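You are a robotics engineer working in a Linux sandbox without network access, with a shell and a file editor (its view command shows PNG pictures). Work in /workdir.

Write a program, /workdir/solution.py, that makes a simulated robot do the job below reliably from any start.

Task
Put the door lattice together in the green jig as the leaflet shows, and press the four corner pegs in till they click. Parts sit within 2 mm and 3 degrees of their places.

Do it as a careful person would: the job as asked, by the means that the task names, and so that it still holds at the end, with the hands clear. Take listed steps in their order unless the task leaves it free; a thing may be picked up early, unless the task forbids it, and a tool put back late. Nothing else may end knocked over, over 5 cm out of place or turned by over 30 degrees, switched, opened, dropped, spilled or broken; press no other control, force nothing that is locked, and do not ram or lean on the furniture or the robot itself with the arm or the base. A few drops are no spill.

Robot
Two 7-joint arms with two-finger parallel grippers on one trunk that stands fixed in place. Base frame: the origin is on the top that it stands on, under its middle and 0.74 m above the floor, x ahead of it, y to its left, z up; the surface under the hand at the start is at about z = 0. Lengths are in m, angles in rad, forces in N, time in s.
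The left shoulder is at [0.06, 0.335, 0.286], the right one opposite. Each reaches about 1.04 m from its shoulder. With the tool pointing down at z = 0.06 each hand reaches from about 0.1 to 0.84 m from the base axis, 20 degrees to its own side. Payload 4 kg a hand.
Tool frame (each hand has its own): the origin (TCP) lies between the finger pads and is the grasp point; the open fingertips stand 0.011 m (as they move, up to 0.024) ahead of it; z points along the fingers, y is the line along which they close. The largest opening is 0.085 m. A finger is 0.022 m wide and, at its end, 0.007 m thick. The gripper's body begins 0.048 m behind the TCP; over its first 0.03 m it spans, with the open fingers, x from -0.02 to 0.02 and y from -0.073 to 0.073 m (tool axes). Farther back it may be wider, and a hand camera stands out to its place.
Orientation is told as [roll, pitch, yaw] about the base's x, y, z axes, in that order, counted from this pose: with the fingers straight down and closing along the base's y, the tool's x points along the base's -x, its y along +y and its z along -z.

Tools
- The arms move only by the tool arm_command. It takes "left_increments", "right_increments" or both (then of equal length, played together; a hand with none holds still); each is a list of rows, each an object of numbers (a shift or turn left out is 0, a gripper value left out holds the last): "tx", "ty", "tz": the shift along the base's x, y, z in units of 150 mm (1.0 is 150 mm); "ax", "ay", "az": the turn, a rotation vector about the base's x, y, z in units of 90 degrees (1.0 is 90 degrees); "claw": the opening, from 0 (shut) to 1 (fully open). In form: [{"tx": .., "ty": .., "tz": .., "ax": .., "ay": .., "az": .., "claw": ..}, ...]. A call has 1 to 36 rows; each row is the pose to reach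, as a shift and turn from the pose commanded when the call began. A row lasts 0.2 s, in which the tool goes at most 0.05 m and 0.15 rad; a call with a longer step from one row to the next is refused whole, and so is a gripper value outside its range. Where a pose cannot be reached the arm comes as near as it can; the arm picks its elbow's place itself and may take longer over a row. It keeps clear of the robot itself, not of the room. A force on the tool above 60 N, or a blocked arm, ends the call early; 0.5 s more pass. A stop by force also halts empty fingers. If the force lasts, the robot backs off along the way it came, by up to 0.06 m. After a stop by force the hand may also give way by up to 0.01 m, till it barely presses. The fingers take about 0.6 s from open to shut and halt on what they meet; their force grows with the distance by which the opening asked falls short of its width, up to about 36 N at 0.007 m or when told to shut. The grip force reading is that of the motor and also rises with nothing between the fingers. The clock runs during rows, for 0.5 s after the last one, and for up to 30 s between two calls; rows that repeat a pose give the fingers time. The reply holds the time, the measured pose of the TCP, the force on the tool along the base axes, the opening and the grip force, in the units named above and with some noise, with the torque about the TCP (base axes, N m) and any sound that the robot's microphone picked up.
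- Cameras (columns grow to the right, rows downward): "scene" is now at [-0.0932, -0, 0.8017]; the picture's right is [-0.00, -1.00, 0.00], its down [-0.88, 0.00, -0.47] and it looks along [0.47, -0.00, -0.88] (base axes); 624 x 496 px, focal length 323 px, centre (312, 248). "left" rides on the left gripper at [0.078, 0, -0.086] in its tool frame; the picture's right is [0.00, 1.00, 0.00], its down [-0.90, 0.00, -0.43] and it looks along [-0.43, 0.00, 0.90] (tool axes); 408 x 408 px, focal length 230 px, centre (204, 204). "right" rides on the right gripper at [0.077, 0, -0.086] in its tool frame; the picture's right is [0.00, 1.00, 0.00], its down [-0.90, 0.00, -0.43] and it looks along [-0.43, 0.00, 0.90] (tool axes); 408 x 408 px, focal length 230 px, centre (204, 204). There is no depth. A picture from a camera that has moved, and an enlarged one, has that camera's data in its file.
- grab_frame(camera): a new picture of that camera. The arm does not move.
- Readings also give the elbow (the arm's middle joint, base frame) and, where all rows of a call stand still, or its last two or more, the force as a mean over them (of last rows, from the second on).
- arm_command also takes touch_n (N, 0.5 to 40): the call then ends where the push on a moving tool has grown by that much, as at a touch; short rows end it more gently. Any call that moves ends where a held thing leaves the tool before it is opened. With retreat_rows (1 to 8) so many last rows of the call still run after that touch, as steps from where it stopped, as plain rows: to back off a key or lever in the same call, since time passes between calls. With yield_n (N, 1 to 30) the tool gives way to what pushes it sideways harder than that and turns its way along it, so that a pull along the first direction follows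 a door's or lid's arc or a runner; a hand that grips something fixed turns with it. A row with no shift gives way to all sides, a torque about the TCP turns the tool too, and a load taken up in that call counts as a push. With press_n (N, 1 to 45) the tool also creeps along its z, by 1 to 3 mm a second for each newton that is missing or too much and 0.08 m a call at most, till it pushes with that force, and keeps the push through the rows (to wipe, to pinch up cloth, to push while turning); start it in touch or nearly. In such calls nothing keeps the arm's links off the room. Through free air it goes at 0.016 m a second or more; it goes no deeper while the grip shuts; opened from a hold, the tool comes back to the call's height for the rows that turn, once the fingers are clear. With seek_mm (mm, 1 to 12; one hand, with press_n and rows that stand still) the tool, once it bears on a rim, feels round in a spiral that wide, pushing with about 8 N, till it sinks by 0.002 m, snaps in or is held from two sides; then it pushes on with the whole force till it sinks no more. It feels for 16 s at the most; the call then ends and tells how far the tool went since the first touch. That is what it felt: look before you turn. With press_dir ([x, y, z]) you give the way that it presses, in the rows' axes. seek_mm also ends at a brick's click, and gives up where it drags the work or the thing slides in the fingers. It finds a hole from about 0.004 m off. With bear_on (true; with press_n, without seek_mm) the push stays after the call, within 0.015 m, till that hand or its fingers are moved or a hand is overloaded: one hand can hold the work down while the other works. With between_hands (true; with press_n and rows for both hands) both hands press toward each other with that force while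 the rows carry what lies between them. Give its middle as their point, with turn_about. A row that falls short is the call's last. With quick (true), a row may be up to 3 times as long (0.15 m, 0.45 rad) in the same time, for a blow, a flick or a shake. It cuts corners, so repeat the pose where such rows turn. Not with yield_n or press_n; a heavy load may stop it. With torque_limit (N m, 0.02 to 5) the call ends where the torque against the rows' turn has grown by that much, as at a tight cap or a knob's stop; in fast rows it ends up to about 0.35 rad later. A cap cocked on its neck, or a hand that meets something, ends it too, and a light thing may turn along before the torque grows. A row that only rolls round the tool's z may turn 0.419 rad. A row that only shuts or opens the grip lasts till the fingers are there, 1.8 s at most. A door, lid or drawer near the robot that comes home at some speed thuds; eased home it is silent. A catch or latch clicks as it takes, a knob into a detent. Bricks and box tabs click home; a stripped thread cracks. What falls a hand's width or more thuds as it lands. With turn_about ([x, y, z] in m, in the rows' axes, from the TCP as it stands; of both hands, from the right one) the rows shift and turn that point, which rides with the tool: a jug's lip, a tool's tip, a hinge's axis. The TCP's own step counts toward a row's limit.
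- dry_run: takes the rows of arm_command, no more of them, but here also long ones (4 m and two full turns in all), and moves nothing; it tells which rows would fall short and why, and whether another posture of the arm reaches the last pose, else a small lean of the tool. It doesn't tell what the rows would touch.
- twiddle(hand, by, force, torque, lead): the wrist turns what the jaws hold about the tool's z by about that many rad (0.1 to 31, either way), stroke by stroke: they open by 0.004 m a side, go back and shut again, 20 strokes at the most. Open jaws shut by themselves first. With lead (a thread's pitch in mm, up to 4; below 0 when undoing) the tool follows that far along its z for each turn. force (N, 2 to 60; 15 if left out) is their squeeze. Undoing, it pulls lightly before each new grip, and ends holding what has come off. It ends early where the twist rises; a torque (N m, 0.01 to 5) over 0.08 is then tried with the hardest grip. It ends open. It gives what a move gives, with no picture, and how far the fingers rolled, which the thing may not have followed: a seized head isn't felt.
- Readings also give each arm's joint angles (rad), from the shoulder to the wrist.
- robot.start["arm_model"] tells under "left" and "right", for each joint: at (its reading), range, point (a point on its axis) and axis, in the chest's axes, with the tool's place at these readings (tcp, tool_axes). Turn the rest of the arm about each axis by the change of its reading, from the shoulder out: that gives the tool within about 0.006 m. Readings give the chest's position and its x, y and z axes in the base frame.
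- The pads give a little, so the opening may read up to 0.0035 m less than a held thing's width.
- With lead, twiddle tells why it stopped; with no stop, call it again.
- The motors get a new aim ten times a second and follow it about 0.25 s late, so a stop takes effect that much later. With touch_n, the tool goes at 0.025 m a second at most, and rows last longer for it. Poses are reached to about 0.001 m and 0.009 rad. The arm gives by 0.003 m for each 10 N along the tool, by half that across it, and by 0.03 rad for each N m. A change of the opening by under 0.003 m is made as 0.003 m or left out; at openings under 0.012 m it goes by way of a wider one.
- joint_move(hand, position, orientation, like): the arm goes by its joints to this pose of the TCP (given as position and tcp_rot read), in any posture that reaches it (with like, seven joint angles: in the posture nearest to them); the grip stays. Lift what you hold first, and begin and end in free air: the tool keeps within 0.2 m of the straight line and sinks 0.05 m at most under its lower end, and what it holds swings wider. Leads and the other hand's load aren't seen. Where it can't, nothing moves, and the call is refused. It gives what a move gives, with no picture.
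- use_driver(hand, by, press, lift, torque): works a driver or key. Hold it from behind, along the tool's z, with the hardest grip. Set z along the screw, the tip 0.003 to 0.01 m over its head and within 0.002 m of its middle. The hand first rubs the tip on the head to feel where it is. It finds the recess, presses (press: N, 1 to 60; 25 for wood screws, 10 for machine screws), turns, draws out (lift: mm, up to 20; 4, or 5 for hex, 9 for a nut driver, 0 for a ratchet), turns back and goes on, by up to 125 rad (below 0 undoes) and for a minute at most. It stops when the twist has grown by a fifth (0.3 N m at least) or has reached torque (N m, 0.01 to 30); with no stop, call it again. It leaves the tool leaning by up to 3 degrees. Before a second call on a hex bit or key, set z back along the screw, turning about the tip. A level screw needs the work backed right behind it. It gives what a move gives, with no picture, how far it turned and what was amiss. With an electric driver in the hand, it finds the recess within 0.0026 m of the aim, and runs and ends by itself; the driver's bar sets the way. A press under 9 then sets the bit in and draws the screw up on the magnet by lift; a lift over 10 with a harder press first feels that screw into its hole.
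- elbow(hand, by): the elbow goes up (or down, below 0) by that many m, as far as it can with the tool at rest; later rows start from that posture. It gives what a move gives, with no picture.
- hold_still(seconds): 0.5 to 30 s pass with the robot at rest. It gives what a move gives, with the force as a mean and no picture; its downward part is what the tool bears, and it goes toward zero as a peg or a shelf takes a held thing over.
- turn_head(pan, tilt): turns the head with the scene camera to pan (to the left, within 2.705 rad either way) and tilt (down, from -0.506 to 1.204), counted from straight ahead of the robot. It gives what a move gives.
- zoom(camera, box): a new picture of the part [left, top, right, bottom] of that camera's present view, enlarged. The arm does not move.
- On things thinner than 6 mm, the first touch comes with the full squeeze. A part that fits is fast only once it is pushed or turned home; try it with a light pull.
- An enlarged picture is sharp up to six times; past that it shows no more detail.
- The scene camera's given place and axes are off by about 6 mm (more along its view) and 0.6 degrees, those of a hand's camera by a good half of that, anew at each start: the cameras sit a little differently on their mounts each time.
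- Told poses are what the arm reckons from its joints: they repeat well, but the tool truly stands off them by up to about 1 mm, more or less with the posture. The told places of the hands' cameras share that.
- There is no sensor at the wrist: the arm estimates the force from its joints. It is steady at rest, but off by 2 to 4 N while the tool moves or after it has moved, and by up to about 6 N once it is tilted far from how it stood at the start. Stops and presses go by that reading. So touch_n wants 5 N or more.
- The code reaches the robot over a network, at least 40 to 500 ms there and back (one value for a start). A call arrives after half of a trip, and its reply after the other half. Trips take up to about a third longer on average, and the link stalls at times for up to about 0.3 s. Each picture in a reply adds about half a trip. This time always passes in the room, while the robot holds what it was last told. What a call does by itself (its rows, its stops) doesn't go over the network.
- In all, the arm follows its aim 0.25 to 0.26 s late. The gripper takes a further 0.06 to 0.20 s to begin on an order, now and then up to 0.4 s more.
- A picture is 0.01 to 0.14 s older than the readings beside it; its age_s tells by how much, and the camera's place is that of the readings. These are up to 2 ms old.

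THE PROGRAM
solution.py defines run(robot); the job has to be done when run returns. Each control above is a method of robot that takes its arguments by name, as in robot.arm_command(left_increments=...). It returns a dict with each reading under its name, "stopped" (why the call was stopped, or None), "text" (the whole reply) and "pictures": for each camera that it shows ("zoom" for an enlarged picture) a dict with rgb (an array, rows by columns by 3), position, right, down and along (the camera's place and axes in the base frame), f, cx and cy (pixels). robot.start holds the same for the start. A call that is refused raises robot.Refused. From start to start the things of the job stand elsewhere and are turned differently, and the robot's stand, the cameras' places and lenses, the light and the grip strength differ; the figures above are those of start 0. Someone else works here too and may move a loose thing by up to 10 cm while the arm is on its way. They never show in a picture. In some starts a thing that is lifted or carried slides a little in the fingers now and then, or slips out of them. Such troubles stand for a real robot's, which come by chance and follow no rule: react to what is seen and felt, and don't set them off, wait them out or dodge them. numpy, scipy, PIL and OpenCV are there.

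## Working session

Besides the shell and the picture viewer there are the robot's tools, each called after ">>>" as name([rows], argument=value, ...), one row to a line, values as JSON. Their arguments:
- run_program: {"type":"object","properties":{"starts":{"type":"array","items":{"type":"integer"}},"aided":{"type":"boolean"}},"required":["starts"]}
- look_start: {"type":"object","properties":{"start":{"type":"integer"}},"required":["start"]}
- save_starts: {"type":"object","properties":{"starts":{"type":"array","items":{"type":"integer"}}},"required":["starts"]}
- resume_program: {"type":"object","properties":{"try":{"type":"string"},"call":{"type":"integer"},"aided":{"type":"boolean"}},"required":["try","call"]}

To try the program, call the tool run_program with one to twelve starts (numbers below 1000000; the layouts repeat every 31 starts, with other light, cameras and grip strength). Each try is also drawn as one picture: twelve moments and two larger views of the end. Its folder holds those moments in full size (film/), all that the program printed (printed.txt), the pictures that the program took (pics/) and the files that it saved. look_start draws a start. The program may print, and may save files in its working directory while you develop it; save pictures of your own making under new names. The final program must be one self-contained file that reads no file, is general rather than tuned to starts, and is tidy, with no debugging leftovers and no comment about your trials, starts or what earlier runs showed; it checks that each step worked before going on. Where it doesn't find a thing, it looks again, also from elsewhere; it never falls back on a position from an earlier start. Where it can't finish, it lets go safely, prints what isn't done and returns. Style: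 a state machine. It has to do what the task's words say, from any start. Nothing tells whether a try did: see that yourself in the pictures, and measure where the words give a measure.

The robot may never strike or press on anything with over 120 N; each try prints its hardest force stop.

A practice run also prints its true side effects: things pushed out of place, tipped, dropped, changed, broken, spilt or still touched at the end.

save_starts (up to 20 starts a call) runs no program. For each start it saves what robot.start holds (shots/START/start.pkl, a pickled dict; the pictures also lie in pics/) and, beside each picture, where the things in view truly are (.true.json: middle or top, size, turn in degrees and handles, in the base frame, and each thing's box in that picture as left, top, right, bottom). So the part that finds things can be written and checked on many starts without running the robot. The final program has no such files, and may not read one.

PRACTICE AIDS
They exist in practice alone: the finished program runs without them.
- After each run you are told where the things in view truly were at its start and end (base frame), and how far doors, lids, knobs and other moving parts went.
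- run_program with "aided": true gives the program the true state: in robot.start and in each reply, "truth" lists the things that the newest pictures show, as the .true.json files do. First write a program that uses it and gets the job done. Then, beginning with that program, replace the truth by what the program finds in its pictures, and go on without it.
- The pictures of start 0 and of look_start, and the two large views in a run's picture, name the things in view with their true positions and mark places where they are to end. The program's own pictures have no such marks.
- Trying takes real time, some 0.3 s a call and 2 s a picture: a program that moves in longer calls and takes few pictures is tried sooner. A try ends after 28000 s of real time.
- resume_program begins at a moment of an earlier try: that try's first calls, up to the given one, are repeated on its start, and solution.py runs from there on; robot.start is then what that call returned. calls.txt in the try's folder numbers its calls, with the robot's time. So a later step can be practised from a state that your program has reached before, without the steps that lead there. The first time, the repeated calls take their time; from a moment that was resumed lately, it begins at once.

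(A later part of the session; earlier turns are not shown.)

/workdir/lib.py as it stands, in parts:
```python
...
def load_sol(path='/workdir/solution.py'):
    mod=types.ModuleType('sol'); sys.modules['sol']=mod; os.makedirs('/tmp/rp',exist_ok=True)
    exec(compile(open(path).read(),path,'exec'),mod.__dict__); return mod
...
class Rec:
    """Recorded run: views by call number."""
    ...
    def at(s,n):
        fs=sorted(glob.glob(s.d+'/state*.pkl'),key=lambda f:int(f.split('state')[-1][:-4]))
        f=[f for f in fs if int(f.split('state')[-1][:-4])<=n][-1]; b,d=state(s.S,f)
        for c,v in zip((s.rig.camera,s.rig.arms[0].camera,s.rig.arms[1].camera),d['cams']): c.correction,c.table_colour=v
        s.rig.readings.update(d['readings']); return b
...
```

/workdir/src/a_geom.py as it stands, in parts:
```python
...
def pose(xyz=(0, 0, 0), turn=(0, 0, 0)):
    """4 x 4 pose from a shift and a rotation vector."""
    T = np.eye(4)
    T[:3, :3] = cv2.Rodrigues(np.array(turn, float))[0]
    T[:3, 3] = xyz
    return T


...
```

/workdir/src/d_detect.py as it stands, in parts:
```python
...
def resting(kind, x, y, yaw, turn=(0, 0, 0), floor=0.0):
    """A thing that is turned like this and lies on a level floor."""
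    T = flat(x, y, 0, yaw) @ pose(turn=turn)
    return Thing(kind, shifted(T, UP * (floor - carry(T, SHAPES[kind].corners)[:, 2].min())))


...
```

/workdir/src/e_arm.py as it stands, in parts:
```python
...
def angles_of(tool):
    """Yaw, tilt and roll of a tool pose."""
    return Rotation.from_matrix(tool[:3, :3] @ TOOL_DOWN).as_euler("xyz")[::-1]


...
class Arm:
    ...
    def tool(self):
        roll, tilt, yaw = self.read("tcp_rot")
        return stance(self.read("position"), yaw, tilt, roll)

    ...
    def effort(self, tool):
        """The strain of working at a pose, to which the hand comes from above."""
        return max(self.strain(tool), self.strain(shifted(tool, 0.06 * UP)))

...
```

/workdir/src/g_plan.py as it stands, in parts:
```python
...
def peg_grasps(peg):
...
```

```bash
cd /workdir && cat src/g_plan.py src/z_dev.py
```

```text
# ---------------------------------------------------------------- planning

FINGER_HALF = 11 * MM
RELEASE = 5 * MM
PASSING_PLAY = 16 * MM
PEG_START = 8 * MM


@dataclass
class Grasp:
    """A tool pose on a thing, the thing's width between the fingers, and how awkward the grasp is."""
    tool: np.ndarray
    width: float
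    cost: float


@dataclass
class Errand:
    """An arm takes a thing with a grasp, for a place in the jig or, with None, for somewhere else."""
    arm: Arm
    thing: Thing
    grasp: Grasp
    opening: float
    cost: float
    place: Thing = None


def pinch(point, yaw, tilt, width, room, aside=0.0):
    """The tool pose that holds a point between the pads, aside of their middle, and reaches room below it."""
    depth = (room - FINGER_HALF * abs(math.sin(tilt)) - aside * math.sin(tilt)) / math.cos(tilt)
    return stance(point, yaw, tilt) @ pose((-aside, 0, depth - tip_reach(width)))


def bar_grasps(bar, up=None):
    """Grasps across a bar, from the face that is up."""
    up = bar.upward if up is None else up
    width, height = (np.ptp(bar.corners @ axis) for axis in (np.cross(up, bar.pose[:3, 0]), up))
    for axis in (bar.pose[:3, 0], -bar.pose[:3, 0]):
        frame = pose(bar.middle)
        frame[:3, :3] = np.stack([axis, np.cross(up, axis), up], axis=1)
        for offset in np.arange(-96, 97, 6) * MM:
            if abs(offset) < bar.body.high[0] - 0.03:
                for tilt in (0, 15, -15, 30, -25):
                    tool = pinch((-offset, 0, height / 2 - 6 * MM), 0, tilt * DEG, width, min(7 * MM, height - 8 * MM))
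                    yield Grasp(frame @ tool, width, (offset / 0.07) ** 2 + abs(tilt) / 30)


def peg_grasps(peg):
    head, axis = carry(peg.pose, (0, 0, PEG_HEAD / 2 * MM)), peg.pose[:3, 2]
    width, length = 2 * PEG_RADIUS * MM, (PEG_HEAD + PEG_SHAFT) * MM
    room = head[2] - peg.corners[:, 2].min() - 0.8 * MM
    if peg.on_end:
        for yaw, tilt in itertools.product(np.arange(0, 360, 30) * DEG, (0, -15 * DEG)):
            yield Grasp(pinch(head, yaw, tilt, width, min(room, 5 * MM), 4 * MM), width, 0.0)
            if axis[2] < 0:
                yield Grasp(pinch(carry(peg.pose, (0, 0, -0.01)), yaw, tilt, 6 * MM, 7 * MM), 6 * MM, 1.0)
        return
    yaw = math.atan2(-axis[1], -axis[0])
    for turn in (0, math.pi):
        for tilt, aside, cost in ((-20, 0, 0.0), (-15, 0, 0.2), (-25, 0, 0.3), (0, 0, 0.0), (15, 0, 0.3), (60, -6, 0.2),
                                  (0, 7, 1.0), (0, -7, 1.0)):
            yield Grasp(pinch(head, yaw + turn, tilt * DEG, width, room, aside * MM), width, cost)
        for aside in (0, 7, -7):
            tool = pinch(peg.spine().mean(axis=0), yaw + turn + math.pi / 2, 0, length, room, aside * MM)
            yield Grasp(tool, length, 1.5 + abs(aside) / 14)


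def hand_room(tool, gap, things):
    """The least distance from the hand to the things and to the table, which the fingers may touch."""
    points = gripper_points(round(gap / MM))
    placed = carry(tool, points)
    return min(clearance(placed, things), (placed[:, 2] + 8 * MM * (points[:, 2] > -0.04)).min())


def best_goal(arm, start, held, gap, goals, things, limit=math.inf):
    """Of the goals for a held thing, the easiest one at which the hand has room to let go: (cost, goal or None)."""
    twist, tools = arm.posture(start)[3], [(goal @ inverse(held.pose), goal) for goal in goals]
    options = [(arm.effort(tool) + 0.05 * abs(arm.posture(tool)[3] - twist), tool, goal) for tool, goal in tools if tool[2, 2] < -0.2]
    for cost, tool, goal in sorted(options, key=lambda option: option[0]):
        if cost < limit and hand_room(tool, gap + RELEASE, things) > (0.3 if held.kind == "peg" else 1.5) * MM:
            return cost, goal
    return math.inf, None


def best_errand(bench, arms, thing, goals, place=None, limit=math.inf):
    """The easiest way, cheaper than the limit, to bring a loose thing to one of the goals, or None."""
    others, best = [other for other in bench.everything if other is not thing], None
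    above_plate = thing.corners[:, 2].min() > (PLATE_TOP - 1.5) * MM
    round_it = [other for other in others if not (above_plate and other.kind == "plate")]
    for grasp in sorted((peg_grasps if thing.kind == "peg" else bar_grasps)(thing), key=lambda grasp: grasp.cost):
        for arm in arms:
            cost = grasp.cost + (arm.effort(grasp.tool) if grasp.cost < limit else 0)
            if cost >= limit:
                continue
            if place and thing.kind in BARS and not arm.sees(grasp.tool, thing.spine(4 * MM, 2), grasp.width).any():
                continue
            for play, need, extra in ((6, 2.5, 0), (4, 1.5, 0.3), (2.5, 1, 0.8), (2, -0.5, 3)):
                opening = grasp.width + 2 * play * MM
                if cost + extra < limit and hand_room(grasp.tool, opening, round_it) > need * MM:
                    held = thing.held_by(grasp.tool)
                    more, goal = best_goal(arm, grasp.tool, held, grasp.width, goals, others, limit - cost - extra)
                    if goal is not None:
                        limit = cost + extra + more
                        best = Errand(arm, thing, grasp, opening, limit, place)
                    break
    return best


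def goals_in_jig(place):
    """The poses, in the jig, at which a part may be let go of for a place."""
    if place.kind == "peg":
        start = shifted(place.pose, UP * (PEG_SHAFT * MM - PEG_START))
        return [start @ flat(0, 0, 0, yaw) for yaw in np.arange(0, 360, 10) * DEG]
    return [place.pose @ flat(0, 0, 0, yaw) for yaw in (0, math.pi)]


def right_way_up(thing, place):
    return thing.kind == "peg" or thing.pose[2, 2] * place.pose[2, 2] > 0.7


def errand_into(bench, arms, thing, places, limit=math.inf):
    """The easiest way to put a loose thing straight into one of the places, or None."""
    best = None
    for place in places:
        if thing.kind == place.kind and right_way_up(thing, place):
            goals = [bench.jig @ goal for goal in goals_in_jig(place)]
            best = best_errand(bench, arms, thing, goals, place, best.cost if best else limit) or best
    return best


def goals_on_table(bench, thing):
    """Free poses on the table, on both sides of the jig, for a thing that keeps its side up; a peg on end leans over."""
    lying = laid_flat(thing)
    if thing.kind == "peg":
        lean = (62 if thing.pose[2, 2] > 0 else 242) if thing.on_end else 90
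        lying = resting("peg", 0, 0, 0, (0, lean * DEG, 0))
    lying = flat(0, 0, 0, -heading(lying.pose)) @ shifted(lying.pose, -lying.middle * [1, 1, 0])
    others, goals = [other for other in bench.everything if other is not thing], []
    spots = [(x, y) for x in np.arange(0.19, 0.52, 0.03) for y in np.arange(-0.56, 0.57, 0.02)]
    for room in (0.05, 0.035, 0.025):
        for side, yaw in itertools.product((1, -1), np.arange(0, 360, 45) * DEG):
            home = bench.jig[:2, 3] + [0.03, side * 0.22]
            poses = (flat(*spot, 0, yaw) @ lying for spot in sorted(spots, key=lambda spot: math.dist(spot, home))[:220])
            goals += itertools.islice((T for T in poses if clearance(Thing(thing.kind, T).spine(), others, 0.06) > room), 1)
        if len(goals) >= 8:
            break
    return goals


def handy_goals(bench, arms, thing, places):
    """Those free poses on the table from which a thing can easily go on into one of the places."""
    rest = copy.copy(bench)
    rest.loose = [other for other in bench.loose if other is not thing]
    return [goal for goal in goals_on_table(bench, thing) if errand_into(rest, arms, laid_flat(Thing(thing.kind, goal)), places, 2.0)]


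def facing(arm):
    """The direction, half up and half to an arm's side, from which its hand comes when a bar is passed over."""
    return unit(np.array([0, arm.side, 1.0]))


def goals_to_pass(bench, giver, bar, place):
    """Poses in the air at which a bar shows the other hand a face that is nearer to the one that belongs up."""
    level = laid_flat(bar)
    roll = math.atan2(level.pose[2, 1], level.pose[2, 2])
    height = max(thing.corners[:, 2].max() for thing in bench.built + bench.loose) + 0.06
    goals = []
    for x, side, yaw in itertools.product((0.41, 0.38), (1, -1), (0, math.pi)):
        goal = pose((x, bench.jig[1, 3] + side * 0.23, height), (-giver.side * 45 * DEG, 0, 0)) @ flat(0, 0, 0, yaw) @ pose(turn=(roll, 0, 0))
        nearer = place.pose[2, 2] * goal[:3, 2] @ facing(giver.rig.other(giver)) > -0.5
        if nearer and clearance(Thing(bar.kind, goal).spine(), bench.walls) > 0.018:
            goals.append(goal)
    return goals


def grasp_to_take_over(taker, bar, giver_tool, walls):
    """The easiest grasp on a bar that the other hand holds out, or None."""
    up = max((sign * axis for axis in bar.pose[:3, 1:3].T for sign in (1, -1)), key=lambda axis: axis @ facing(taker))
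    things = walls + [Thing("hand", giver_tool)]
    grasps = [(grasp.cost + taker.strain(grasp.tool), grasp) for grasp in bar_grasps(bar, up)]
    return next((grasp for cost, grasp in sorted(grasps, key=lambda pair: pair[0])
                 if cost < math.inf and hand_room(grasp.tool, grasp.width + PASSING_PLAY, things) > 0.012), None)


def route(arm, goal, bench):
    """Poses that take the hand and what it holds up, over the work and down to the goal, clear of the walls."""
    shape = gripper_points(round(arm.gap / MM))
    shape = np.vstack([shape[::3]] + ([arm.held.corners, arm.held.spine()] if arm.held else []))
    floor = max(thing.corners[:, 2].max() for thing in bench.built + bench.loose) + 0.02
    start, walls = arm.tool, bench.walls + arm.rig.other(arm).outfit
    need = min(0.015, *(clearance(carry(T, shape), walls) - 3 * MM for T in (start, goal)))

    def raised(T, extra):
        return shifted(T, UP * max(0.0, floor + extra - carry(T, shape)[:, 2].min()))

    def at(spot, T):
        return shifted(T, [*(spot[:2] - T[:2, 3]), 0])

    def upright(T):
        return stance(T[:3, 3], angles_of(T)[0])

    hubs = [bench.jig[:3, 3] + [0, arm.side * y, 0] for y in (0.0, -0.1, 0.15)] + [np.array([0.42, arm.side * 0.1, 0])]
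    for extra, first, last in itertools.product((0, 0.05, 0.12), ([], [upright(start)]), ([], [upright(goal)])):
        near, far = (first or [start])[0], (last or [goal])[0]
        for vias in [[], [at(goal[:3, 3], near)], [at(start[:3, 3], far)]] + [[at(hub, near), at(hub, far)] for hub in hubs]:
            keys = [raised(T, extra) for T in (start, *first, *vias, *last, goal)]
            poses = [T for a, b in zip(keys, keys[1:]) for T in arm.swing(a, b, 0.035)]
            easy = [arm.strain(T) < math.inf for T in poses]
            if not easy[-1] or easy != sorted(easy):
                continue
            points = np.vstack([carry(T, shape) for T in poses])
            if points[:, 2].min() > floor - 0.012 and clearance(points, walls) > need:
                up = straight(start, keys[0], 0.025) if keys[0][2, 3] > start[2, 3] + MM else []
                down = straight(keys[-1], goal, 0.025) if keys[-1][2, 3] > goal[2, 3] + MM else []
                return up + poses + down + [goal]
    return None


def vantages(arm, points, offsets, yaw, walls):
    """Tool poses, best first, from which the camera sees the points, standing about one of the offsets from them."""
    middle, options = np.mean(points, axis=0), []
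    for turn in (0, 30, -30, 60, -60, 90, -90, 135, -135, 180):
        back = -flat(0, 0, 0, yaw + turn * DEG)[:3, 0]
        for tilt in (10, 25, -10):
            tool = stance((0, 0, 0), yaw + turn * DEG, tilt * DEG)
            for far in (1.0, 1.3):
                for offset in offsets:
                    eye = middle + far * (offset + back * offset[2] * math.tan((17 - tilt) * DEG))
                    T = shifted(tool, eye - tool[:3, :3] @ arm.mount[:3, 3])
                    options.append((arm.strain(T) + abs(turn) / 60 + abs(tilt - 10) / 60 + 2 * (far - 1), T))
    for cost, tool in sorted(options, key=lambda option: option[0]):
        if cost < math.inf and arm.sees(tool, points, FULL_GAP).all() and hand_room(tool, FULL_GAP, walls) > 0.015:
            yield tool


import pickle, os
np.set_printoptions(precision=2, suppress=True, linewidth=200)
_LOG = None
def log(*a):
    global _LOG
    if _LOG is None: _LOG = open('log.txt', 'w')
    print(*a, file=_LOG, flush=True)
def show(view, things, name): pass
def desc(t):
    z = t.pose[2, 2]; st = 'U' if z > .7 else 'D' if z < -.7 else 'S'
    return f"{t.kind}{st}({t.middle[0]*1000:.0f},{t.middle[1]*1000:.0f},{t.middle[2]*1000:.0f} q{t.quality:.2f})"
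class dev_wrap:
    def __init__(self, robot):
        self._r = robot; self.start = robot.start; self.Refused = robot.Refused; self._n = 0
        self._f = open('replies.pkl', 'wb'); self._put('start', {}, dict(robot.start))
    def _put(self, name, kw, rep):
        rep = dict(rep)
        if rep.get('pictures'): rep['pictures'] = {k: {a: b for a, b in p.items() if a != 'rgb'} for k, p in rep['pictures'].items()}
        pickle.dump((name, kw, rep), self._f); self._f.flush()
    def __getattr__(self, name):
        def call(**kw):
            self._n += 1
            rep = getattr(self._r, name)(**kw); self._put(name, kw, rep)
            if name in ('grab_frame', 'zoom'): log('   pic', self._n, name)
            elif rep.get('stopped') or 'sound' in rep.get('text', '') or 'heard' in rep.get('text', ''): log('   call', self._n, name, '|', rep.get('stopped'), '|', [l for l in rep['text'].split('\n') if not l.startswith(('left_', 'right_', 'chest', 'head', 't:'))])
            return rep
        return call
RESUME = None
def save_state(job):
    b = job.bench; allp = [p for s in b.steps for p in s]
    pickle.dump(dict(jig=b.jig, walls=[(t.kind, t.pose) for t in b.walls], loose=[(t.kind, t.pose) for t in b.loose], filled=[allp.index(p) for p in b.filled],
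        cams=[(c.correction, c.table_colour) for c in (job.rig.camera, job.rig.arms[0].camera, job.rig.arms[1].camera)], readings={k: v for k, v in job.rig.readings.items() if k != 'pictures'}),
        open('state%d.pkl' % job.rig.robot._n, 'wb'))
    log('   saved', job.rig.robot._n)
def load_state(job):
    if not RESUME: return None
    d = pickle.load(open(RESUME, 'rb')); b = job.bench = Bench(d['jig'], [Thing(*t) for t in d['walls']])
    allp = [p for s in b.steps for p in s]; b.filled = [allp[i] for i in d['filled']]; b.loose = [Thing(*t) for t in d['loose']]
    for c, v in zip((job.rig.camera, job.rig.arms[0].camera, job.rig.arms[1].camera), d['cams']): c.correction, c.table_colour = v
    job.rig.call('hold_still', seconds=0.5)
    return job.survey
DROP_RATE = 0.0
DROP_KINDS = ('rail', 'dark', 'stile', 'pale', 'peg')
_drops = dict(rng=None, n=0)
def dev_drop(job, arm, poses):
    if not (DROP_RATE and arm.held and poses and len(poses) > 8 and arm.held.kind in DROP_KINDS): return
    if _drops['rng'] is None: _drops['rng'] = np.random.default_rng(int(job.rig.robot.start['left_position'][0] * 1e4) + int(job.rig.robot.start['right_position'][2] * 1e4))
    rng = _drops['rng']; u, v = rng.random(2)
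    if u > DROP_RATE / (1 + job.tries // 3): return
    k = int(3 + v * (min(len(poses), 30) - 4)); base = arm.tool; rows = []
    for i, T in enumerate(poses[:k + 2]):
        turn = turn_of(T @ inverse(base))
        if np.linalg.norm(turn) > 2.9: break
        rows.append(dict(zip(("tx", "ty", "tz", "ax", "ay", "az"), map(float, [*(T[:3, 3] - base[:3, 3]) / 0.15, *turn / (math.pi / 2)]))))
    rows[-3]['claw'] = float((arm.gap + 0.004 + 0.008 * rng.random()) / FULL_GAP)
    job.rig.call('arm_command', **{f'{arm.name}_increments': rows}); log('   DEVDROP', arm.held.kind, arm.load[0].middle * 1000)
    arm.grip(0); raise Trouble('dev drop kept')
```

```bash
cd /workdir && sed -n 1,280p src/h_job.py
```

```text
# ---------------------------------------------------------------- the job

MOST_TRIES = 20
HEAD_POSES = ((0.0, 1.086), (0.0, 0.9), (0.35, 1.0), (-0.35, 1.0))
CALIBRATION_POSES = ((200, 0, 0.1, 0.22), (110, 20, 0.12, 0.2), (20, 0, -0.06, 0.22), (60, 0, -0.08, 0.12))
SEARCH_SPOTS = [np.array([x, side * y, 0]) for x, y in ((0.2, 0.5), (0.42, 0.45), (0.5, 0.15), (0.2, 0.17), (0.02, 0.55))
                for side in (-1, 1)]


class Job:
    """The state machine: each state is a method that returns the next state, or None at the end."""

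    def __init__(self, robot):
        self.rig = Rig(robot)
        self.arm, self.bench, self.setup = self.rig.arms[0], None, self.prepare
        self.errand = self.deliver = self.place = self.goal = self.gripped = None
        self.first_views, self.confirmed, self.suspects, self.searches = [], [], [], None
        self.tries = self.presses = 0

    def run(self):
        state = self.prepare
        state = load_state(self) or state  #DEV
        while state:
            log('STATE', state.__name__, 't %.0f' % self.rig.readings['t'], 'tries', self.tries)  #DEV
            try:
                state = state()
            except (Trouble, self.rig.robot.Refused) as trouble:
                print(f"Setback: {trouble}")
                log('TROUBLE', trouble)  #DEV
                self.suspects += getattr(trouble, "spots", [])
                self.tries += 1
                state = self.recover if self.tries <= MOST_TRIES else self.finish

    # -- moves and looks

    def park(self, arm):
        if apart(arm.tool, arm.parking) > 0.02:
            self.travel(arm, arm.parking, FULL_GAP, alone=False)
            if abs(arm.read("joint angles")[2]) > 0.3:
                arm.repose(arm.parking)

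    def travel(self, arm, goal, gap=None, alone=True):
        """Take a hand to a pose in free air; if it is to work alone, the other one is parked first."""
        if alone:
            self.park(self.rig.other(arm))
        poses = route(arm, goal, self.bench)
        dev_drop(self, arm, poses)  #DEV
        stopped = arm.play(poses, gap) if poses else "no way leads there"
        log('   travel', arm.name, goal[:3, 3] * 1000, angles_of(goal) / DEG, len(poses or []), 'miss %.1f' % (apart(arm.tool, goal) * 1000), stopped)  #DEV
        if stopped or apart(arm.tool, goal) > 4 * MM:
            arm.mishaps.append(goal)
            raise Trouble(f"the {arm.name} hand did not get to its pose ({stopped or 'out of reach'})")

    def look(self, points, offsets, yaw, first=None):
        """A picture of the points by a hand that can see them all, as a list that is empty if neither can."""
        first = first or self.arm
        for arm in (first, self.rig.other(first)):
            for tool in itertools.islice(vantages(arm, points, offsets, yaw, self.bench.walls), 6):
                self.park(self.rig.other(arm))
                if route(arm, tool, self.bench):
                    self.travel(arm, tool, FULL_GAP)
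                    return [arm.view()]
        return []

    def look_at_patch(self, spot, half, offsets):
        arm = max(self.rig.arms, key=lambda arm: arm.side * spot[1])
        patch = [(spot[0] + dx, spot[1] + dy, 0) for dx in (-half, half) for dy in (-half, half)]
        return self.look(patch, np.array(offsets), arm.side * 150 * DEG, arm)

    def sight_lattice(self, points, across):
        """Views of points of the lattice from two sides, each with the jig's pose in it."""
        sightings = []
        for side in (1, -1):
            for view in self.look(points, [0.2 * UP + side * 0.11 * across], angles_of(self.arm.tool)[0]):
                if self.bench.locate_jig(view):
                    sightings.append((view, self.bench.jig))
        return sightings

    def tool_goal(self, lift=0.0):
        return shifted(self.bench.jig @ self.goal @ inverse(self.arm.held.pose), UP * lift)

    def easiest(self, goals):
        """The goal to which the working hand can bring what it holds most easily, or None."""
        arm = self.arm
        return best_goal(arm, arm.tool, arm.held, arm.gap, goals, self.bench.everything)[1]

    def measure_held(self, view):
        """Fit the held part to a view from its hand. False if it has slid too far to go on with."""
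        arm, start = self.arm, self.gripped
        into = inverse(view.eye) @ arm.tool
        sight = Sight(view, start.body, lambda values: into @ moved(start.pose, values), self.bench.built)
        free = fit([sight], [4 * MM, 1.5 * MM, 3 * MM, 0.01, 0.06, 0.015], (8 * MM, 4 * MM, 2 * MM, MM))
        spread = [MM, 1.5 * MM, MM, 0.01, 0.04, 0.01] if start.kind == "peg" else [4 * MM, 1.5 * MM, 0.4 * MM, 0.005, 0.005, 0.015]
        result = fit([sight], spread, (6 * MM, 3 * MM, 1.5 * MM, 0.8 * MM))
        log('   free', free.values * 1000, free.doubt * 1000, '%.2f' % free.support, free.count)  #DEV
        log('   held', result.values * 1000, result.doubt * 1000, '%.2f' % result.support, result.count)  #DEV
        slid = abs(free.values[2]) > 4 * MM or abs(free.values[4]) > (0.15 if start.kind == "peg" else 0.06)
        arm.held = Thing(start.kind, moved(start.pose, free.values if slid else result.values))
        show(view, arm.load, 'held')  #DEV
        return not slid and result.support > 0.6 and result.doubt[0] < MM

    def on_top(self, point):
        """The easiest pose with the shut fingertips on a point."""
        yaw = angles_of(self.arm.tool)[0]
        tools = {turn: stance(point + UP * tip_reach(0), yaw + turn * DEG) for turn in (0, 30, -30, 60, -60, 90, -90, 180)}
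        return tools[min(tools, key=lambda turn: self.arm.effort(tools[turn]) + abs(turn) / 200)]

    def tops(self, place):
        """The points at which a part that is in its place can be pressed."""
        part = place.seen_from(self.bench.jig)
        return [part.middle + UP * PEG_HEAD * MM] if part.kind == "peg" else part.spine(-0.044, 2) + UP * HEIGHT / 2 * MM

    def press_down(self, place, forces):
        """Press a part with the shut fingertips, with one force after the other till it clicks."""
        arm, clicks = self.arm, self.rig.clicks
        for point in self.tops(place):
            tool = self.on_top(point)
            self.travel(arm, shifted(tool, UP * 0.02), 0.0)
            for force in forces:
                if self.rig.clicks == clicks:
                    above = arm.lower(shifted(tool, -0.03 * UP), force, 0.003) - 0.03
                    log('   press', force, above * 1000, (arm.tool[:3, 3] - tool[:3, 3]) * 1000, arm.read('contact_force'), self.rig.clicks)  #DEV
            arm.line(shifted(tool, UP * 0.045))

    def succeed(self):
        self.tries, self.searches = 0, None
        for arm in self.rig.arms:
            arm.mishaps.clear()
        return self.choose

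    # -- states: getting to know the table

    def prepare(self):
        """Clear the head's view, and find the jig and the leaflet."""
        for arm in self.rig.arms:
            arm.repose(arm.parking)
        for pan, tilt in HEAD_POSES:
            self.rig.call("turn_head", pan=pan, tilt=tilt)
            self.first_views = self.rig.scene_views()
            learn_table_colour(self.first_views)
            jig = find_jig(self.first_views)
            leaflet = jig is not None and find_leaflet(self.first_views, jig)
            if leaflet:
                self.bench, self.setup = Bench(jig, self.rig.posts + [leaflet]), self.calibrate
                return self.calibrate
        raise Trouble("the jig and the leaflet were not found")

    def calibrate(self):
        """Learn from the jig how each camera sits on its mount."""
        bench = self.bench
        for arm in self.rig.arms:
            views = []
            for yaw, tilt, aside, height in CALIBRATION_POSES:
                tool = stance(bench.jig[:3, 3] + [0, arm.side * aside, height], arm.side * yaw * DEG, tilt * DEG)
                self.park(self.rig.other(arm))
                if route(arm, tool, bench):
                    self.travel(arm, tool, FULL_GAP)
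                    views.append(arm.view())
            if len(views) < 2:
                raise Trouble(f"the {arm.name} hand cannot get over the jig")
            learn_table_colour(views)
            jig, result = calibrate(views, bench.jig)
            log('   calib', jig[:3, 3] * 1000, '%.4f' % heading(jig), result.values[:6] * 1000, result.doubt * 1000, result.support)  #DEV
            if result.support < 0.5:
                raise Trouble(f"the {arm.name} camera does not show the jig clearly")
            bench.jig = jig
        calibrate(self.first_views, bench.jig, hold_jig=True)
        bench.update(self.first_views)
        log('   loose', *map(desc, bench.loose))  #DEV
        self.setup = None
        return self.choose

    def survey(self):
        """Look over the whole table from the head."""
        for arm in self.rig.arms:
            self.park(arm)
        views = self.rig.scene_views()
        self.bench.update(views)
        self.confirmed = []
        log('   loose', *map(desc, self.bench.loose))  #DEV
        for view in views: show(view, self.bench.loose, 'survey')  #DEV
        return self.choose

    def search(self):
        """A part is missing: look from the head, then with the hands at one patch of the table after the other."""
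        if self.searches is None:
            self.searches = [(spot, False) for spot in SEARCH_SPOTS] + [(spot, True) for spot in [self.bench.jig[:3, 3]] + SEARCH_SPOTS]
            return self.survey
        if not self.searches:
            print(f"No {NAMES[self.bench.open_places()[0].kind]} was found that can be taken.")
            return self.finish
        spot, from_all_sides = self.searches.pop(0)
        if from_all_sides:
            self.suspects.append(spot)
            return self.comb
        views = self.look_at_patch(spot, 0.1, [(0.05, 0, 0.3), (0.15, 0, 0.3)])
        self.confirmed = self.bench.update(views) if views else []
        log('   seen', *map(desc, self.confirmed))  #DEV
        for view in views: show(view, self.bench.loose, 'search')  #DEV
        return self.choose

    def comb(self):
        """Look from four sides at a spot where a part may lie astray."""
        bench, spot = self.bench, self.suspects.pop(0)
        views = [view for dx, dy in ((1, 0), (0, 1), (-1, 0), (0, -1))
                 for view in self.look_at_patch(spot, 0.11, [(0.1 * dx, 0.11 * dy, 0.27)])]
        if len(views) > 1:
            bench.track(views)
            self.confirmed = find_astray(views, spot, bench.everything)
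            bench.loose += self.confirmed
            log('   astray', spot * 1000, len(views), *map(desc, self.confirmed))  #DEV
            for view in views: show(view, bench.loose, 'comb')  #DEV
            self.suspects = [other for other in self.suspects if not self.confirmed and math.dist(other[:2], spot[:2]) > 0.08]
        return self.choose

    # -- states: fetching a part

    def ways_to_fetch(self, parts, places):
        """Errands, each with the state that follows the grip, that bring a part in: straight, or by way of the table."""
        bench, arms = self.bench, self.rig.arms
        ways = [(errand, self.carry) for thing in parts if (errand := errand_into(bench, arms, thing, places))]
        if not any(errand.cost < 3 for errand, _ in ways):
            for thing in parts:
                if errand := best_errand(bench, arms, thing, handy_goals(bench, arms, thing, places)):
                    errand.cost += 2.5
                    ways.append((errand, self.lay_down))
        return ways

    def ways_to_turn(self, bars, place):
        """Errands that turn a bar which has the wrong side up by passing it from hand to hand."""
        ways = []
        for bar, arm in itertools.product(bars, self.rig.arms):
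            if not right_way_up(bar, place):
                if errand := best_errand(self.bench, [arm], bar, goals_to_pass(self.bench, arm, bar, place)):
                    errand.cost += 4 * abs(bar.pose[2, 2])
                    ways.append((errand, self.hand_over))
        return ways

    def choose(self):
        """Pick the next part, the hand and the grasp. Whatever lies astray is dealt with first."""
        save_state(self)  #DEV
        bench, strays = self.bench, self.bench.strays
        places = [place for k, place in enumerate(bench.open_places()) if k == 0 or place.kind == "peg"]
        if self.tries > MOST_TRIES:
            return self.finish
        if self.suspects:
            return self.comb
        if strays:
            ways = self.ways_to_fetch(strays, places) if len(strays) == 1 else []
            if not ways and (errand := best_errand(bench, self.rig.arms, strays[0], goals_on_table(bench, strays[0]))):
                ways = [(errand, self.lay_down)]
        elif places:
            parts = [thing for thing in bench.loose if thing.kind == places[0].kind]
            ways = self.ways_to_fetch(parts, places)
            if not ways and (len(parts) >= bench.wanted.count(places[0].kind) or self.searches == []):
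                ways = self.ways_to_turn(parts, places[0])
        else:
            return self.inspect
        if not ways:
            return self.open_up if strays else self.search
        self.errand, self.deliver = min(ways, key=lambda way: way[0].cost - (way[0].thing in self.confirmed))
        self.arm, self.place = self.errand.arm, self.errand.place
        log('   errand', self.arm.name, desc(self.errand.thing), self.deliver.__name__, self.place and self.place.middle * 1000, 'cost %.2f open %.0f' % (self.errand.cost, self.errand.opening * 1000), angles_of(self.errand.grasp.tool) / DEG, (inverse(self.errand.grasp.tool) @ self.errand.thing.pose)[:3, 3] * 1000)  #DEV
        return self.take if self.errand.thing in self.confirmed else self.approach

    def open_up(self):
        """The fingers have no room round a stray: have a lattice bar beside it taken out, or leave it be."""
        bench, stray = self.bench, self.bench.strays[0]
        bars, bare = [place for place in bench.filled if place in bench.steps[3] + bench.steps[4]], copy.copy(bench)
        bare.filled = [place for place in bench.filled if place not in bars]
        if bars and best_errand(bare, self.rig.arms, stray, goals_on_table(bench, stray)):
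            bar = min(bars, key=lambda bar: (bar.kind == "pale", clearance(stray.corners, [bar.seen_from(bench.jig)], 1.0)))
            bench.filled.remove(bar)
            bench.loose.append(bar.seen_from(bench.jig))
        else:
            print(f"A {NAMES[stray.kind]} lies where it cannot be taken.")
            bench.loose.remove(stray)
            bench.walls.append(stray)
```

```bash
cd /workdir && sed -n 281,530p src/h_job.py; cat t13.py t14.py ed.py
```

```text
        return self.choose

    def approach(self):
        """Look at the chosen part and its neighbours, a bar from its side."""
        self.tries += 1
        thing = self.errand.thing
        aside = np.cross(UP, thing.pose[:3, 0]) * 0.1 if thing.kind in BARS else flat(0, 0, 0, self.tries)[:3, 0] * 0.02
        height = UP * (0.24 + 0.03 * (self.tries % 3))
        views = self.look(thing.spine(0.015), [height + aside, height - aside], angles_of(self.errand.grasp.tool)[0])
        self.confirmed = self.bench.update(views) if views else [thing]
        if thing.aloft and not any(other.aloft for other in self.confirmed):
            self.suspects.append(thing.middle)
        log('   seen', *map(desc, self.confirmed))  #DEV
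        for view in views: show(view, self.bench.loose, 'approach')  #DEV
        return self.choose

    def take(self):
        """Look once more from just above the part, go down round it and grip it."""
        arm, errand, thing, self.confirmed = self.arm, self.errand, self.errand.thing, []
        others = [other for other in self.bench.everything if other is not thing]
        up = thing.upward if thing.kind in BARS else UP
        self.travel(arm, shifted(errand.grasp.tool, up * 0.03), errand.opening)
        view = arm.view(thing.corners)
        fresh, result = follow(thing, [view], others)
        log('   pre', result.values * 1000, result.doubt * 1000, '%.2f' % result.support, result.count)  #DEV
        show(view, [fresh], 'take')  #DEV
        if result.support > 0.6 and (not self.place or result.doubt[:2].max() < MM):
            tool = fresh.pose @ inverse(thing.pose) @ errand.grasp.tool
            arm.settle(shifted(tool, up * 0.018), 0.5 * MM)
            above = arm.lower(tool, 10)
            log('   down', above * 1000, apart(arm.tool, tool) * 1000, arm.read('contact_force'))  #DEV
            if above < 2 * MM and arm.take(fresh, errand.grasp.width, errand.opening):
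                self.bench.loose.remove(thing)
                self.gripped = arm.held
                return self.deliver
            arm.mishaps.append(tool)
            arm.rise(0.04)
        elif self.tries > 2:
            arm.mishaps.append(errand.grasp.tool)
        if thing.aloft:
            self.bench.loose.remove(thing)
            raise Trouble(f"a {NAMES[thing.kind]} does not lie as it seemed to", [thing.middle])
        return self.approach

    def hand_over(self):
        """Hold the bar out aslant, and have the other hand take it by its other two faces."""
        bench, giver, taker = self.bench, self.arm, self.rig.other(self.arm)
        goal = self.easiest(goals_to_pass(bench, giver, giver.upright_load, bench.open_places()[0]))
        if goal is None:
            return self.lay_down
        self.travel(giver, goal @ inverse(giver.held.pose))
        grasp = grasp_to_take_over(taker, giver.load[0], giver.tool, bench.everything)
        if grasp is None:
            return self.lay_down
        opening = grasp.width + PASSING_PLAY
        self.travel(taker, grasp.tool @ pose((0, 0, -0.05)), opening, alone=False)
        view = taker.view()
        bar, result = refine(giver.load[0], [view], giver.outfit[:1], [5 * MM, 2 * MM, 2 * MM, 0.01, 0.04, 0.04], 9 * MM)
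        log('   pass', result.values * 1000, result.doubt * 1000, '%.2f' % result.support, result.count)  #DEV
        show(view, [bar], 'pass')  #DEV
        tool = bar.pose @ inverse(giver.load[0].pose) @ grasp.tool
        if result.support > 0.5 and not taker.line(tool, 0.008, touch_n=12) and taker.take(bar, grasp.width, opening):
            giver.let_go(giver.gap + PASSING_PLAY)
            giver.back_off(0.06)
            self.arm = taker
        else:
            taker.back_off(0.06)
        return self.lay_down

    def lay_down(self):
        """Lay the held part on a free spot of the table, to take it afresh from there."""
        arm, bench, thing = self.arm, self.bench, self.arm.upright_load
        goal = self.easiest(handy_goals(bench, self.rig.arms, thing, bench.open_places()))
        if goal is None:
            goal = self.easiest([goal for goal in goals_on_table(bench, thing) if goal[0, 3] > 0.27])
        if goal is None:
            raise Trouble("there is no free spot on the table")
        tool = goal @ inverse(arm.held.pose)
        self.travel(arm, shifted(tool, UP * 0.03))
        above = arm.lower(shifted(tool, -4 * MM * UP), 7)
        log('   laid', above * 1000, arm.read('contact_force'))  #DEV
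        bench.loose.append(laid_flat(Thing(thing.kind, goal)))
        arm.let_go(arm.gap + 2 * RELEASE)
        arm.rise(0.04)
        if above > 0.012:
            self.suspects.append(goal[:3, 3])
        return self.choose

    # -- states: putting a part in

    def carry(self):
        """Bring the part high over its place, and see how it and the jig stand to the hand's camera."""
        arm, bench, place = self.arm, self.bench, self.place
        goal = self.easiest([bench.jig @ goal for goal in goals_in_jig(place)])
        if goal is None:
            return self.lay_down
        self.goal = inverse(bench.jig) @ goal
        self.travel(arm, self.tool_goal(0.065 if place.kind in BARS else 0.045))
        view = arm.view() if place.kind in BARS else self.view_of_hole()
        if not self.measure_held(view):
            return self.lay_down
        bench.locate_jig(view, arm.load, mark=bench.stile_under(place) if place.kind == "peg" else None)
        return self.seat if place.kind in BARS else self.insert

    def seat(self):
        """Aim from just above the place, lower the bar into its notches and let go."""
        arm = self.arm
        if hand_room(self.tool_goal(), arm.gap + RELEASE, self.bench.built) < MM:
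            return self.lay_down
        arm.settle(self.tool_goal(0.026), MM)
        view = arm.view()
        if not self.measure_held(view):
            return self.lay_down
        self.bench.locate_jig(view, arm.load, 0.25)
        arm.settle(self.tool_goal(0.022))
        for sway in (0.8 * MM, 1.4 * MM, 2 * MM, 0):
            above = arm.lower(self.tool_goal(-3 * MM), 12) - 3 * MM
            log('   seat', above * 1000, (arm.tool[:3, 3] - self.tool_goal()[:3, 3]) * 1000, arm.read('contact_force'), arm.read('wrist_torque'))  #DEV
            if above < 1.5 * MM or not sway:
                break
            # The bar rides on a chamfer: circle with a light push till it slips in.
            arm.play([shifted(self.tool_goal(above - 4 * MM), sway * flat(0, 0, 0, turn)[:3, 0])
                      for turn in np.arange(12) * 60 * DEG] + [self.tool_goal(above - 2 * MM)])
        if above > 4 * MM:
            arm.rise(0.04)
            raise Trouble(f"a {NAMES[self.place.kind]} does not go into its place", [arm.load[0].middle])
        arm.let_go(arm.gap + RELEASE)
        self.bench.filled.append(self.place)
        self.presses = 0
        arm.rise(0.04)
        return self.check

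    def check(self):
        """See from both sides that the bar lies flush in its place; press it down if it stands proud."""
        place, placed = self.place, self.place.seen_from(self.bench.jig)
        aside, proud = self.bench.measure(place, self.sight_lattice(placed.spine(0.01), np.cross(UP, placed.pose[:3, 0])))
        if aside < 2.5 * MM and proud < (2.2 if self.presses else 1.5) * MM:
            return self.succeed()
        if aside < 2.5 * MM and proud < 0.01 and self.presses < 2:
            self.presses += 1
            self.press_down(place, [10 + 10 * self.presses])
            return self.check
        self.bench.filled.remove(place)
        raise Trouble(f"a {NAMES[place.kind]} does not lie in its place", [placed.middle])

    def view_of_hole(self):
        parts = self.arm.load + [self.place.seen_from(self.bench.jig)]
        return self.arm.view(np.vstack([part.corners for part in parts]))

    def insert(self):
        """Aim the peg's tip at its hole, start it in and let go."""
        arm, bench = self.arm, self.bench

        def depth():
            return PEG_START - (arm.tool[2, 3] - self.tool_goal()[2, 3])

        arm.settle(self.tool_goal(PEG_START + 0.014), 0.5 * MM)
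        bench.locate_jig(self.view_of_hole(), arm.load, 0.5, bench.stile_under(self.place))
        arm.settle(self.tool_goal(PEG_START + 3 * MM))
        arm.lower(self.tool_goal(), 7, 0.003)
        log('   insert', depth() * 1000, (arm.tool[:3, 3] - self.tool_goal()[:3, 3]) * 1000, arm.read('contact_force'))  #DEV
        if depth() < 2 * MM:
            arm.play([arm.tool] * 3, press_n=8, seek_mm=3, press_dir=[0, 0, -1])
            log('   seek', depth() * 1000, arm.rig.readings['stopped'])  #DEV
        for force in (12, 18):
            if 2 * MM < depth() < 6 * MM:
                arm.lower(shifted(arm.tool, UP * (depth() - PEG_START - 4 * MM)), force, 0.002)
                log('   deeper', depth() * 1000, (arm.tool[:3, 3] - self.tool_goal()[:3, 3]) * 1000, arm.read('contact_force'))  #DEV
        if depth() < 4 * MM:
            arm.rise(0.03)
            raise Trouble("a peg does not go into its hole")
        arm.let_go(arm.gap + RELEASE)
        bench.filled.append(self.place)
        arm.rise(0.04)
        return self.press_peg

    def press_peg(self):
        """Press the peg, harder and harder, till it clicks and is seen to be home."""
        arm, bench, place, clicks = self.arm, self.bench, self.place, self.rig.clicks
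        self.travel(arm, shifted(self.on_top(self.tops(place)[0]), UP * 0.045), 0.0)
        for forces in ((14, 28, 40), (40, None), ()):
            view = self.view_of_hole()
            bench.locate_jig(view, mark=bench.stile_under(place))
            aside, proud = bench.measure(place, [(view, bench.jig)])
            if proud < 1.8 * MM and (self.rig.clicks > clicks or not forces):
                return self.succeed()
            if aside > 2.5 * MM or not forces:
                break
            self.press_down(place, forces)
        bench.filled.remove(place)
        raise Trouble("a peg is not home in its hole", self.tops(place))

    # -- states: mishaps and the end

    def recover(self):
        """Get the hands clear and empty, and look again."""
        for arm in self.rig.arms:
            if arm.cramped:
                arm.rise(max(0.0, 0.24 - arm.tool[2, 3]))
                arm.repose(arm.tool)
            elif arm.tool[2, 3] < 0.09:
                arm.rise(0.04)
            if arm.held:
                self.arm = arm
                return self.lay_down
        return self.setup or (self.comb if self.suspects else self.survey)

    def faults(self):
        """The filled places whose parts are not seen to be home, from four sides."""
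        jig = self.bench.jig
        corners = carry(jig, [(x, y, 0.03) for x in (-0.14, 0.14) for y in (-0.11, 0.11)])
        sightings = self.sight_lattice(corners, jig[:3, 0]) + self.sight_lattice(corners, jig[:3, 1])
        return [place for place in self.bench.filled if max(self.bench.measure(place, sightings)) > 2.2 * MM]

    def inspect(self):
        """Look over the finished lattice, and press down what stands proud."""
        faults = self.faults()
        for place in faults:
            self.press_down(place, [30])
        for place in faults and self.faults():
            self.bench.filled.remove(place)
        return self.finish

    def finish(self):
        """Let go safely, clear the hands, and tell what is not done."""
        for arm in sorted(self.rig.arms, key=lambda arm: not arm.held):
            with contextlib.suppress(Trouble, self.rig.robot.Refused):
                if arm.held:
                    arm.lower(shifted(arm.tool, -UP * (arm.load[0].corners[:, 2].min() + 3 * MM)), 7)
                    arm.let_go(arm.gap + RELEASE)
                    arm.rise(0.05)
                if self.bench:
                    self.park(arm)
        wanted = (self.bench or Bench(None, [])).wanted
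        if wanted:
            print("Not in place:", ", ".join(f"{wanted.count(kind)} x {NAMES[kind]}" for kind in dict.fromkeys(wanted)))
        else:
            print("The lattice is together and its pegs are home.")
        self.rig.scene_views()  #DEV


def run(robot):
    robot = dev_wrap(robot)  #DEV
    Job(robot).run()
from lib import *
import time,collections
S=load_sol(); S.log=lambda *a:None; np.set_printoptions(precision=0,suppress=True,linewidth=200); S.save_state=lambda j:None
r=Rec(S,'runs/012_start9'); b=r.at(9999); arms=r.rig.arms; rng=np.random.default_rng(int(sys.argv[1]))
job=S.Job(r.rig.robot); job.rig=r.rig; job.bench=b; leaf=b.walls[-1]
def put(arm,T,gap):
    y,t,ro=S.angles_of(T); r.rig.readings.update({arm.name+'_position':T[:3,3],arm.name+'_tcp_rot':[ro,t,y],arm.name+'_finger_gap':gap})
C=collections.Counter()
for k in range(60):
    jx,jy=rng.choice([.3,.35]),rng.choice([0,.05,.1]); b.jig=S.flat(jx,jy,0,np.pi/2); leaf.pose[:2,3]=[.57,jy+.05]
    place=b.steps[5][rng.integers(4)]; b.filled=[p for s in b.steps for p in s if p is not place]; b.loose=[]
    while True:
        peg=S.resting('peg',rng.uniform(.2,.55),rng.uniform(-.45,.45),rng.uniform(0,6.3),(0,np.pi/2,0))
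        if S.clearance(peg.corners,b.everything)>.012: break
    b.loose=[peg]; job.errand=None
    for a in arms: put(a,a.parking,.085); a.held=None
    t=time.time(); s=job.choose(); e=job.errand
    if e is None: print('NONE',jx,jy,peg.middle*1000,place.middle*1000); C['none']+=1; continue
    a=e.arm; tilt=round(S.angles_of(e.grasp.tool)[1]/S.DEG); C[job.deliver.__name__,tilt==60]+=1
    if not S.route(a,S.shifted(e.grasp.tool,S.UP*.03),b): print('no route to grasp',peg.middle*1000,tilt); C['r1']+=1
    put(a,e.grasp.tool,.014); a.held=peg.held_by(e.grasp.tool); b.loose=[]
    goal=job.easiest([b.jig@g for g in S.goals_in_jig(place)] if job.deliver.__name__=='carry' else S.handy_goals(b,arms,a.upright_load,[place]))
    if goal is None or not S.route(a,S.shifted(goal@S.inverse(a.held.pose),S.UP*.045),b): print('no route to goal',goal is None,job.deliver.__name__,peg.middle*1000,tilt); C['r2']+=1
print(C)
from lib import *
S=load_sol(); S.log=lambda *a:None; np.set_printoptions(precision=3,suppress=True,linewidth=200)
r=Rec(S,'runs/012_start9'); b=r.at(9999); arms=r.rig.arms; b.jig=S.flat(.3,.1,0,np.pi/2)
place=b.steps[5][3]; b.filled=[p for s in b.steps for p in s if p is not place]; b.loose=[]
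peg=S.resting('peg',.45,.36,0,(0,np.pi/2,0))
for goal in S.goals_on_table(b,peg):
    t=S.Thing('peg',goal); out=[]
    for g in S.peg_grasps(t):
        if abs(S.angles_of(g.tool)[1]-60*S.DEG)<.01:
            out.append(['%.1f'%a.effort(g.tool) for a in arms]+['%.1f'%(1000*S.hand_room(g.tool,.026,b.everything))])
    e=S.errand_into(b,arms,t,[place]); print(goal[:2,3],round(S.heading(goal@S.pose(turn=(0,-1,0)))/S.DEG),out,e and e.cost)
def sub(f,a,b,n=1):
    f='/workdir/src/'+f; s=open(f).read(); assert s.count(a)>=1,(f,a)
    if n==1: assert s.count(a)==1,(f,a,s.count(a))
    open(f,'w').write(s.replace(a,b))
def between(f,a,b,new):
    f='/workdir/src/'+f; s=open(f).read(); i=s.index(a); j=s.index(b,i) if b else len(s); open(f,'w').write(s[:i]+new+s[j:])
```

```bash
cd /workdir && cat lib.py && cat > t15.py <<'E'
from lib import *
S=load_sol(); S.log=lambda *a:None; np.set_printoptions(precision=3,suppress=True,linewidth=200)
r=Rec(S,'runs/012_start9'); b=r.at(9999); arms=r.rig.arms
print([a.shoulder for a in arms], [(w.kind,w.middle) for w in b.walls])
for a in arms:
  for yaw in range(0,360,45):
    print(a.name,'axis yaw',yaw)
    for x in (.5,.42,.34,.26,.19):
        row=''
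        for y in np.arange(.56,-.57,-.04):
            peg=S.resting('peg',x,y,yaw*S.DEG,(0,np.pi/2,0))
            es=[a.effort(g.tool) for g in S.peg_grasps(peg) if abs(S.angles_of(g.tool)[1]-60*S.DEG)<.01 and (g.tool[:3,2]@peg.pose[:3,2])<0]
            e=min(es); row+='.' if e>9 else str(min(9,int(e*10)))
        print('  ',x,row)
  break
E
python3 t15.py
```

```text
import sys,os,types,glob,pickle,numpy as np
from PIL import Image
def load_sol(path='/workdir/solution.py'):
    mod=types.ModuleType('sol'); sys.modules['sol']=mod; os.makedirs('/tmp/rp',exist_ok=True)
    exec(compile(open(path).read(),path,'exec'),mod.__dict__); return mod
def fake_rig(S,d='/workdir/runs/010_start1'):
    from rp import replies
    st=replies(d)[0][2]
    for p in st['pictures'].values(): p['rgb']=np.zeros((408,408,3),np.uint8)
    class R: start=st
    return S.Rig(R())
def state(S,f):
    d=pickle.load(open(f,'rb')); b=S.Bench(d['jig'],[S.Thing(*t) for t in d['walls']])
    allp=[p for s in b.steps for p in s]; b.filled=[allp[i] for i in d['filled']]; b.loose=[S.Thing(*t) for t in d['loose']]
    return b,d
import json,cv2
class Rec:
    """Recorded run: views by call number."""
    def __init__(s,S,d):
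        from rp import replies
        s.S,s.d=S,d; s.R=R=replies(d); F=[f for f in sorted(glob.glob(d+'/pics/*.png')) if not os.path.basename(f).startswith('000_')]
        meta=[json.load(open(f[:-4]+'.json')) for f in F]; k=0
        for i,(n,kw,rep) in enumerate(R[1:],1):
            for cam,p in (rep.get('pictures') or {}).items():
                while k<len(F) and not(np.allclose(meta[k]['position'],p['position'],atol=1e-6) and abs(meta[k]['cx']-p['cx'])<1e-3 and abs(meta[k]['cy']-p['cy'])<1e-3): k+=1
                p['file']=F[k]; k+=1
        s.rig=fake_rig(S,d)
    def at(s,n):
        fs=sorted(glob.glob(s.d+'/state*.pkl'),key=lambda f:int(f.split('state')[-1][:-4]))
        f=[f for f in fs if int(f.split('state')[-1][:-4])<=n][-1]; b,d=state(s.S,f)
        for c,v in zip((s.rig.camera,s.rig.arms[0].camera,s.rig.arms[1].camera),d['cams']): c.correction,c.table_colour=v
        s.rig.readings.update(d['readings']); return b
    def view(s,n):
        S=s.S; name,kw,rep=s.R[n]; p=dict(list(rep['pictures'].values())[0]); p['rgb']=np.array(Image.open(p['file']).convert('RGB'))
        for r in s.R[:n]:
            if r[0] not in('grab_frame','zoom'): s.rig.readings.update(r[2])
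        bl=[(t.body,t.pose) for t in s.rig.posts]
        if kw['camera']=='scene': return S.View(p,s.rig.camera,bl)
        arm=s.rig.arms[kw['camera']=='right']
        return S.View(p,arm.camera,bl+[(S.gripper_body(round(arm.gap/S.MM)),arm.tool)])
    def combs(s):
        """(spot, picture calls) of each comb"""
        out=[];cur=None
        for l in open(s.d+'/log.txt'):
            if l.startswith('STATE'): cur=[] if l.split()[1]=='comb' else None
            elif cur is not None and l.split()[0]=='pic': cur.append(int(l.split()[1]))
            elif cur and l.split()[0]=='astray': out.append((np.array(l[l.index('[')+1:l.index(']')].split(),float)/1000,cur,l[l.index(']')+1:].strip()))
        return out
COL=dict(rail=(255,0,0),stile=(255,160,0),dark=(255,0,255),pale=(0,255,255),peg=(0,255,0),block=(80,80,255))
def overlay(S,v,things,text='',k=1.5):
    im=(255*np.clip(v.rgb*1.5/255,0,1)**0.85).astype(np.uint8); im=cv2.resize(im,None,fx=k,fy=k,interpolation=cv2.INTER_CUBIC)
    for t in things:
        if t.body.colour is None: continue
        o=S.Outline(v,t.body,S.inverse(v.eye)@t.pose,[u for u in things if u is not t],0.001)
        for u in o.uv: cv2.circle(im,(int((u[0]*k-.5)*16),int((u[1]*k-.5)*16)),14,COL.get(t.kind,(255,255,255)),-1,cv2.LINE_AA,4)
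    cv2.putText(im,text,(5,15),0,0.5,(255,255,0)); return im
def tile(ims,c=3,out='/workdir/pics/a.png'):
    h=max(i.shape[0] for i in ims); w=max(i.shape[1] for i in ims); c=min(c,len(ims)); W=np.zeros((h*((len(ims)+c-1)//c),w*c,3),np.uint8)
    for k,i in enumerate(ims): W[(k//c)*h:(k//c)*h+i.shape[0],(k%c)*w:(k%c)*w+i.shape[1]]=i
    Image.fromarray(W).save(out)
[array([0.06 , 0.33 , 0.286]), array([ 0.06 , -0.33 ,  0.286])] [('trunk', array([0., 0., 0.])), ('post', array([0.06, 0.33, 0.  ])), ('post', array([ 0.06, -0.33,  0.  ])), ('leaflet', array([0.566, 0.162, 0.   ]))]
left axis yaw 0
   0.5 .............................
   0.42 .............................
   0.34 ..............9..............
   0.26 ...............9646..........
   0.19 ................8642.........
left axis yaw 45
   0.5 .......876544321259..........
   0.42 ...........98764321016.......
   0.34 ...............986421004.....
   0.26 ..................96421006...
   0.19 ....................8531015..
left axis yaw 90
   0.5 7567899...........986665423..
   0.42 89.......................8628
   0.34 ............................5
   0.26 .............................
   0.19 .............................
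left axis yaw 135
   0.5 ..........................86.
   0.42 .............................
   0.34 .............................
   0.26 .............................
   0.19 .............................
left axis yaw 180
   0.5 ..................8..........
   0.42 .............................
   0.34 .............................
   0.26 .............................
   0.19 .............................
left axis yaw 225
   0.5 ............864456...........
   0.42 .............99..............
   0.34 .............................
   0.26 .............................
   0.19 .............................
left axis yaw 270
   0.5 ......987654.................
   0.42 ...........98................
   0.34 .............................
   0.26 .............................
   0.19 .............................
left axis yaw 315
   0.5 456779.......................
   0.42 9............................
   0.34 .............................
   0.26 .............................
   0.19 .............................
```

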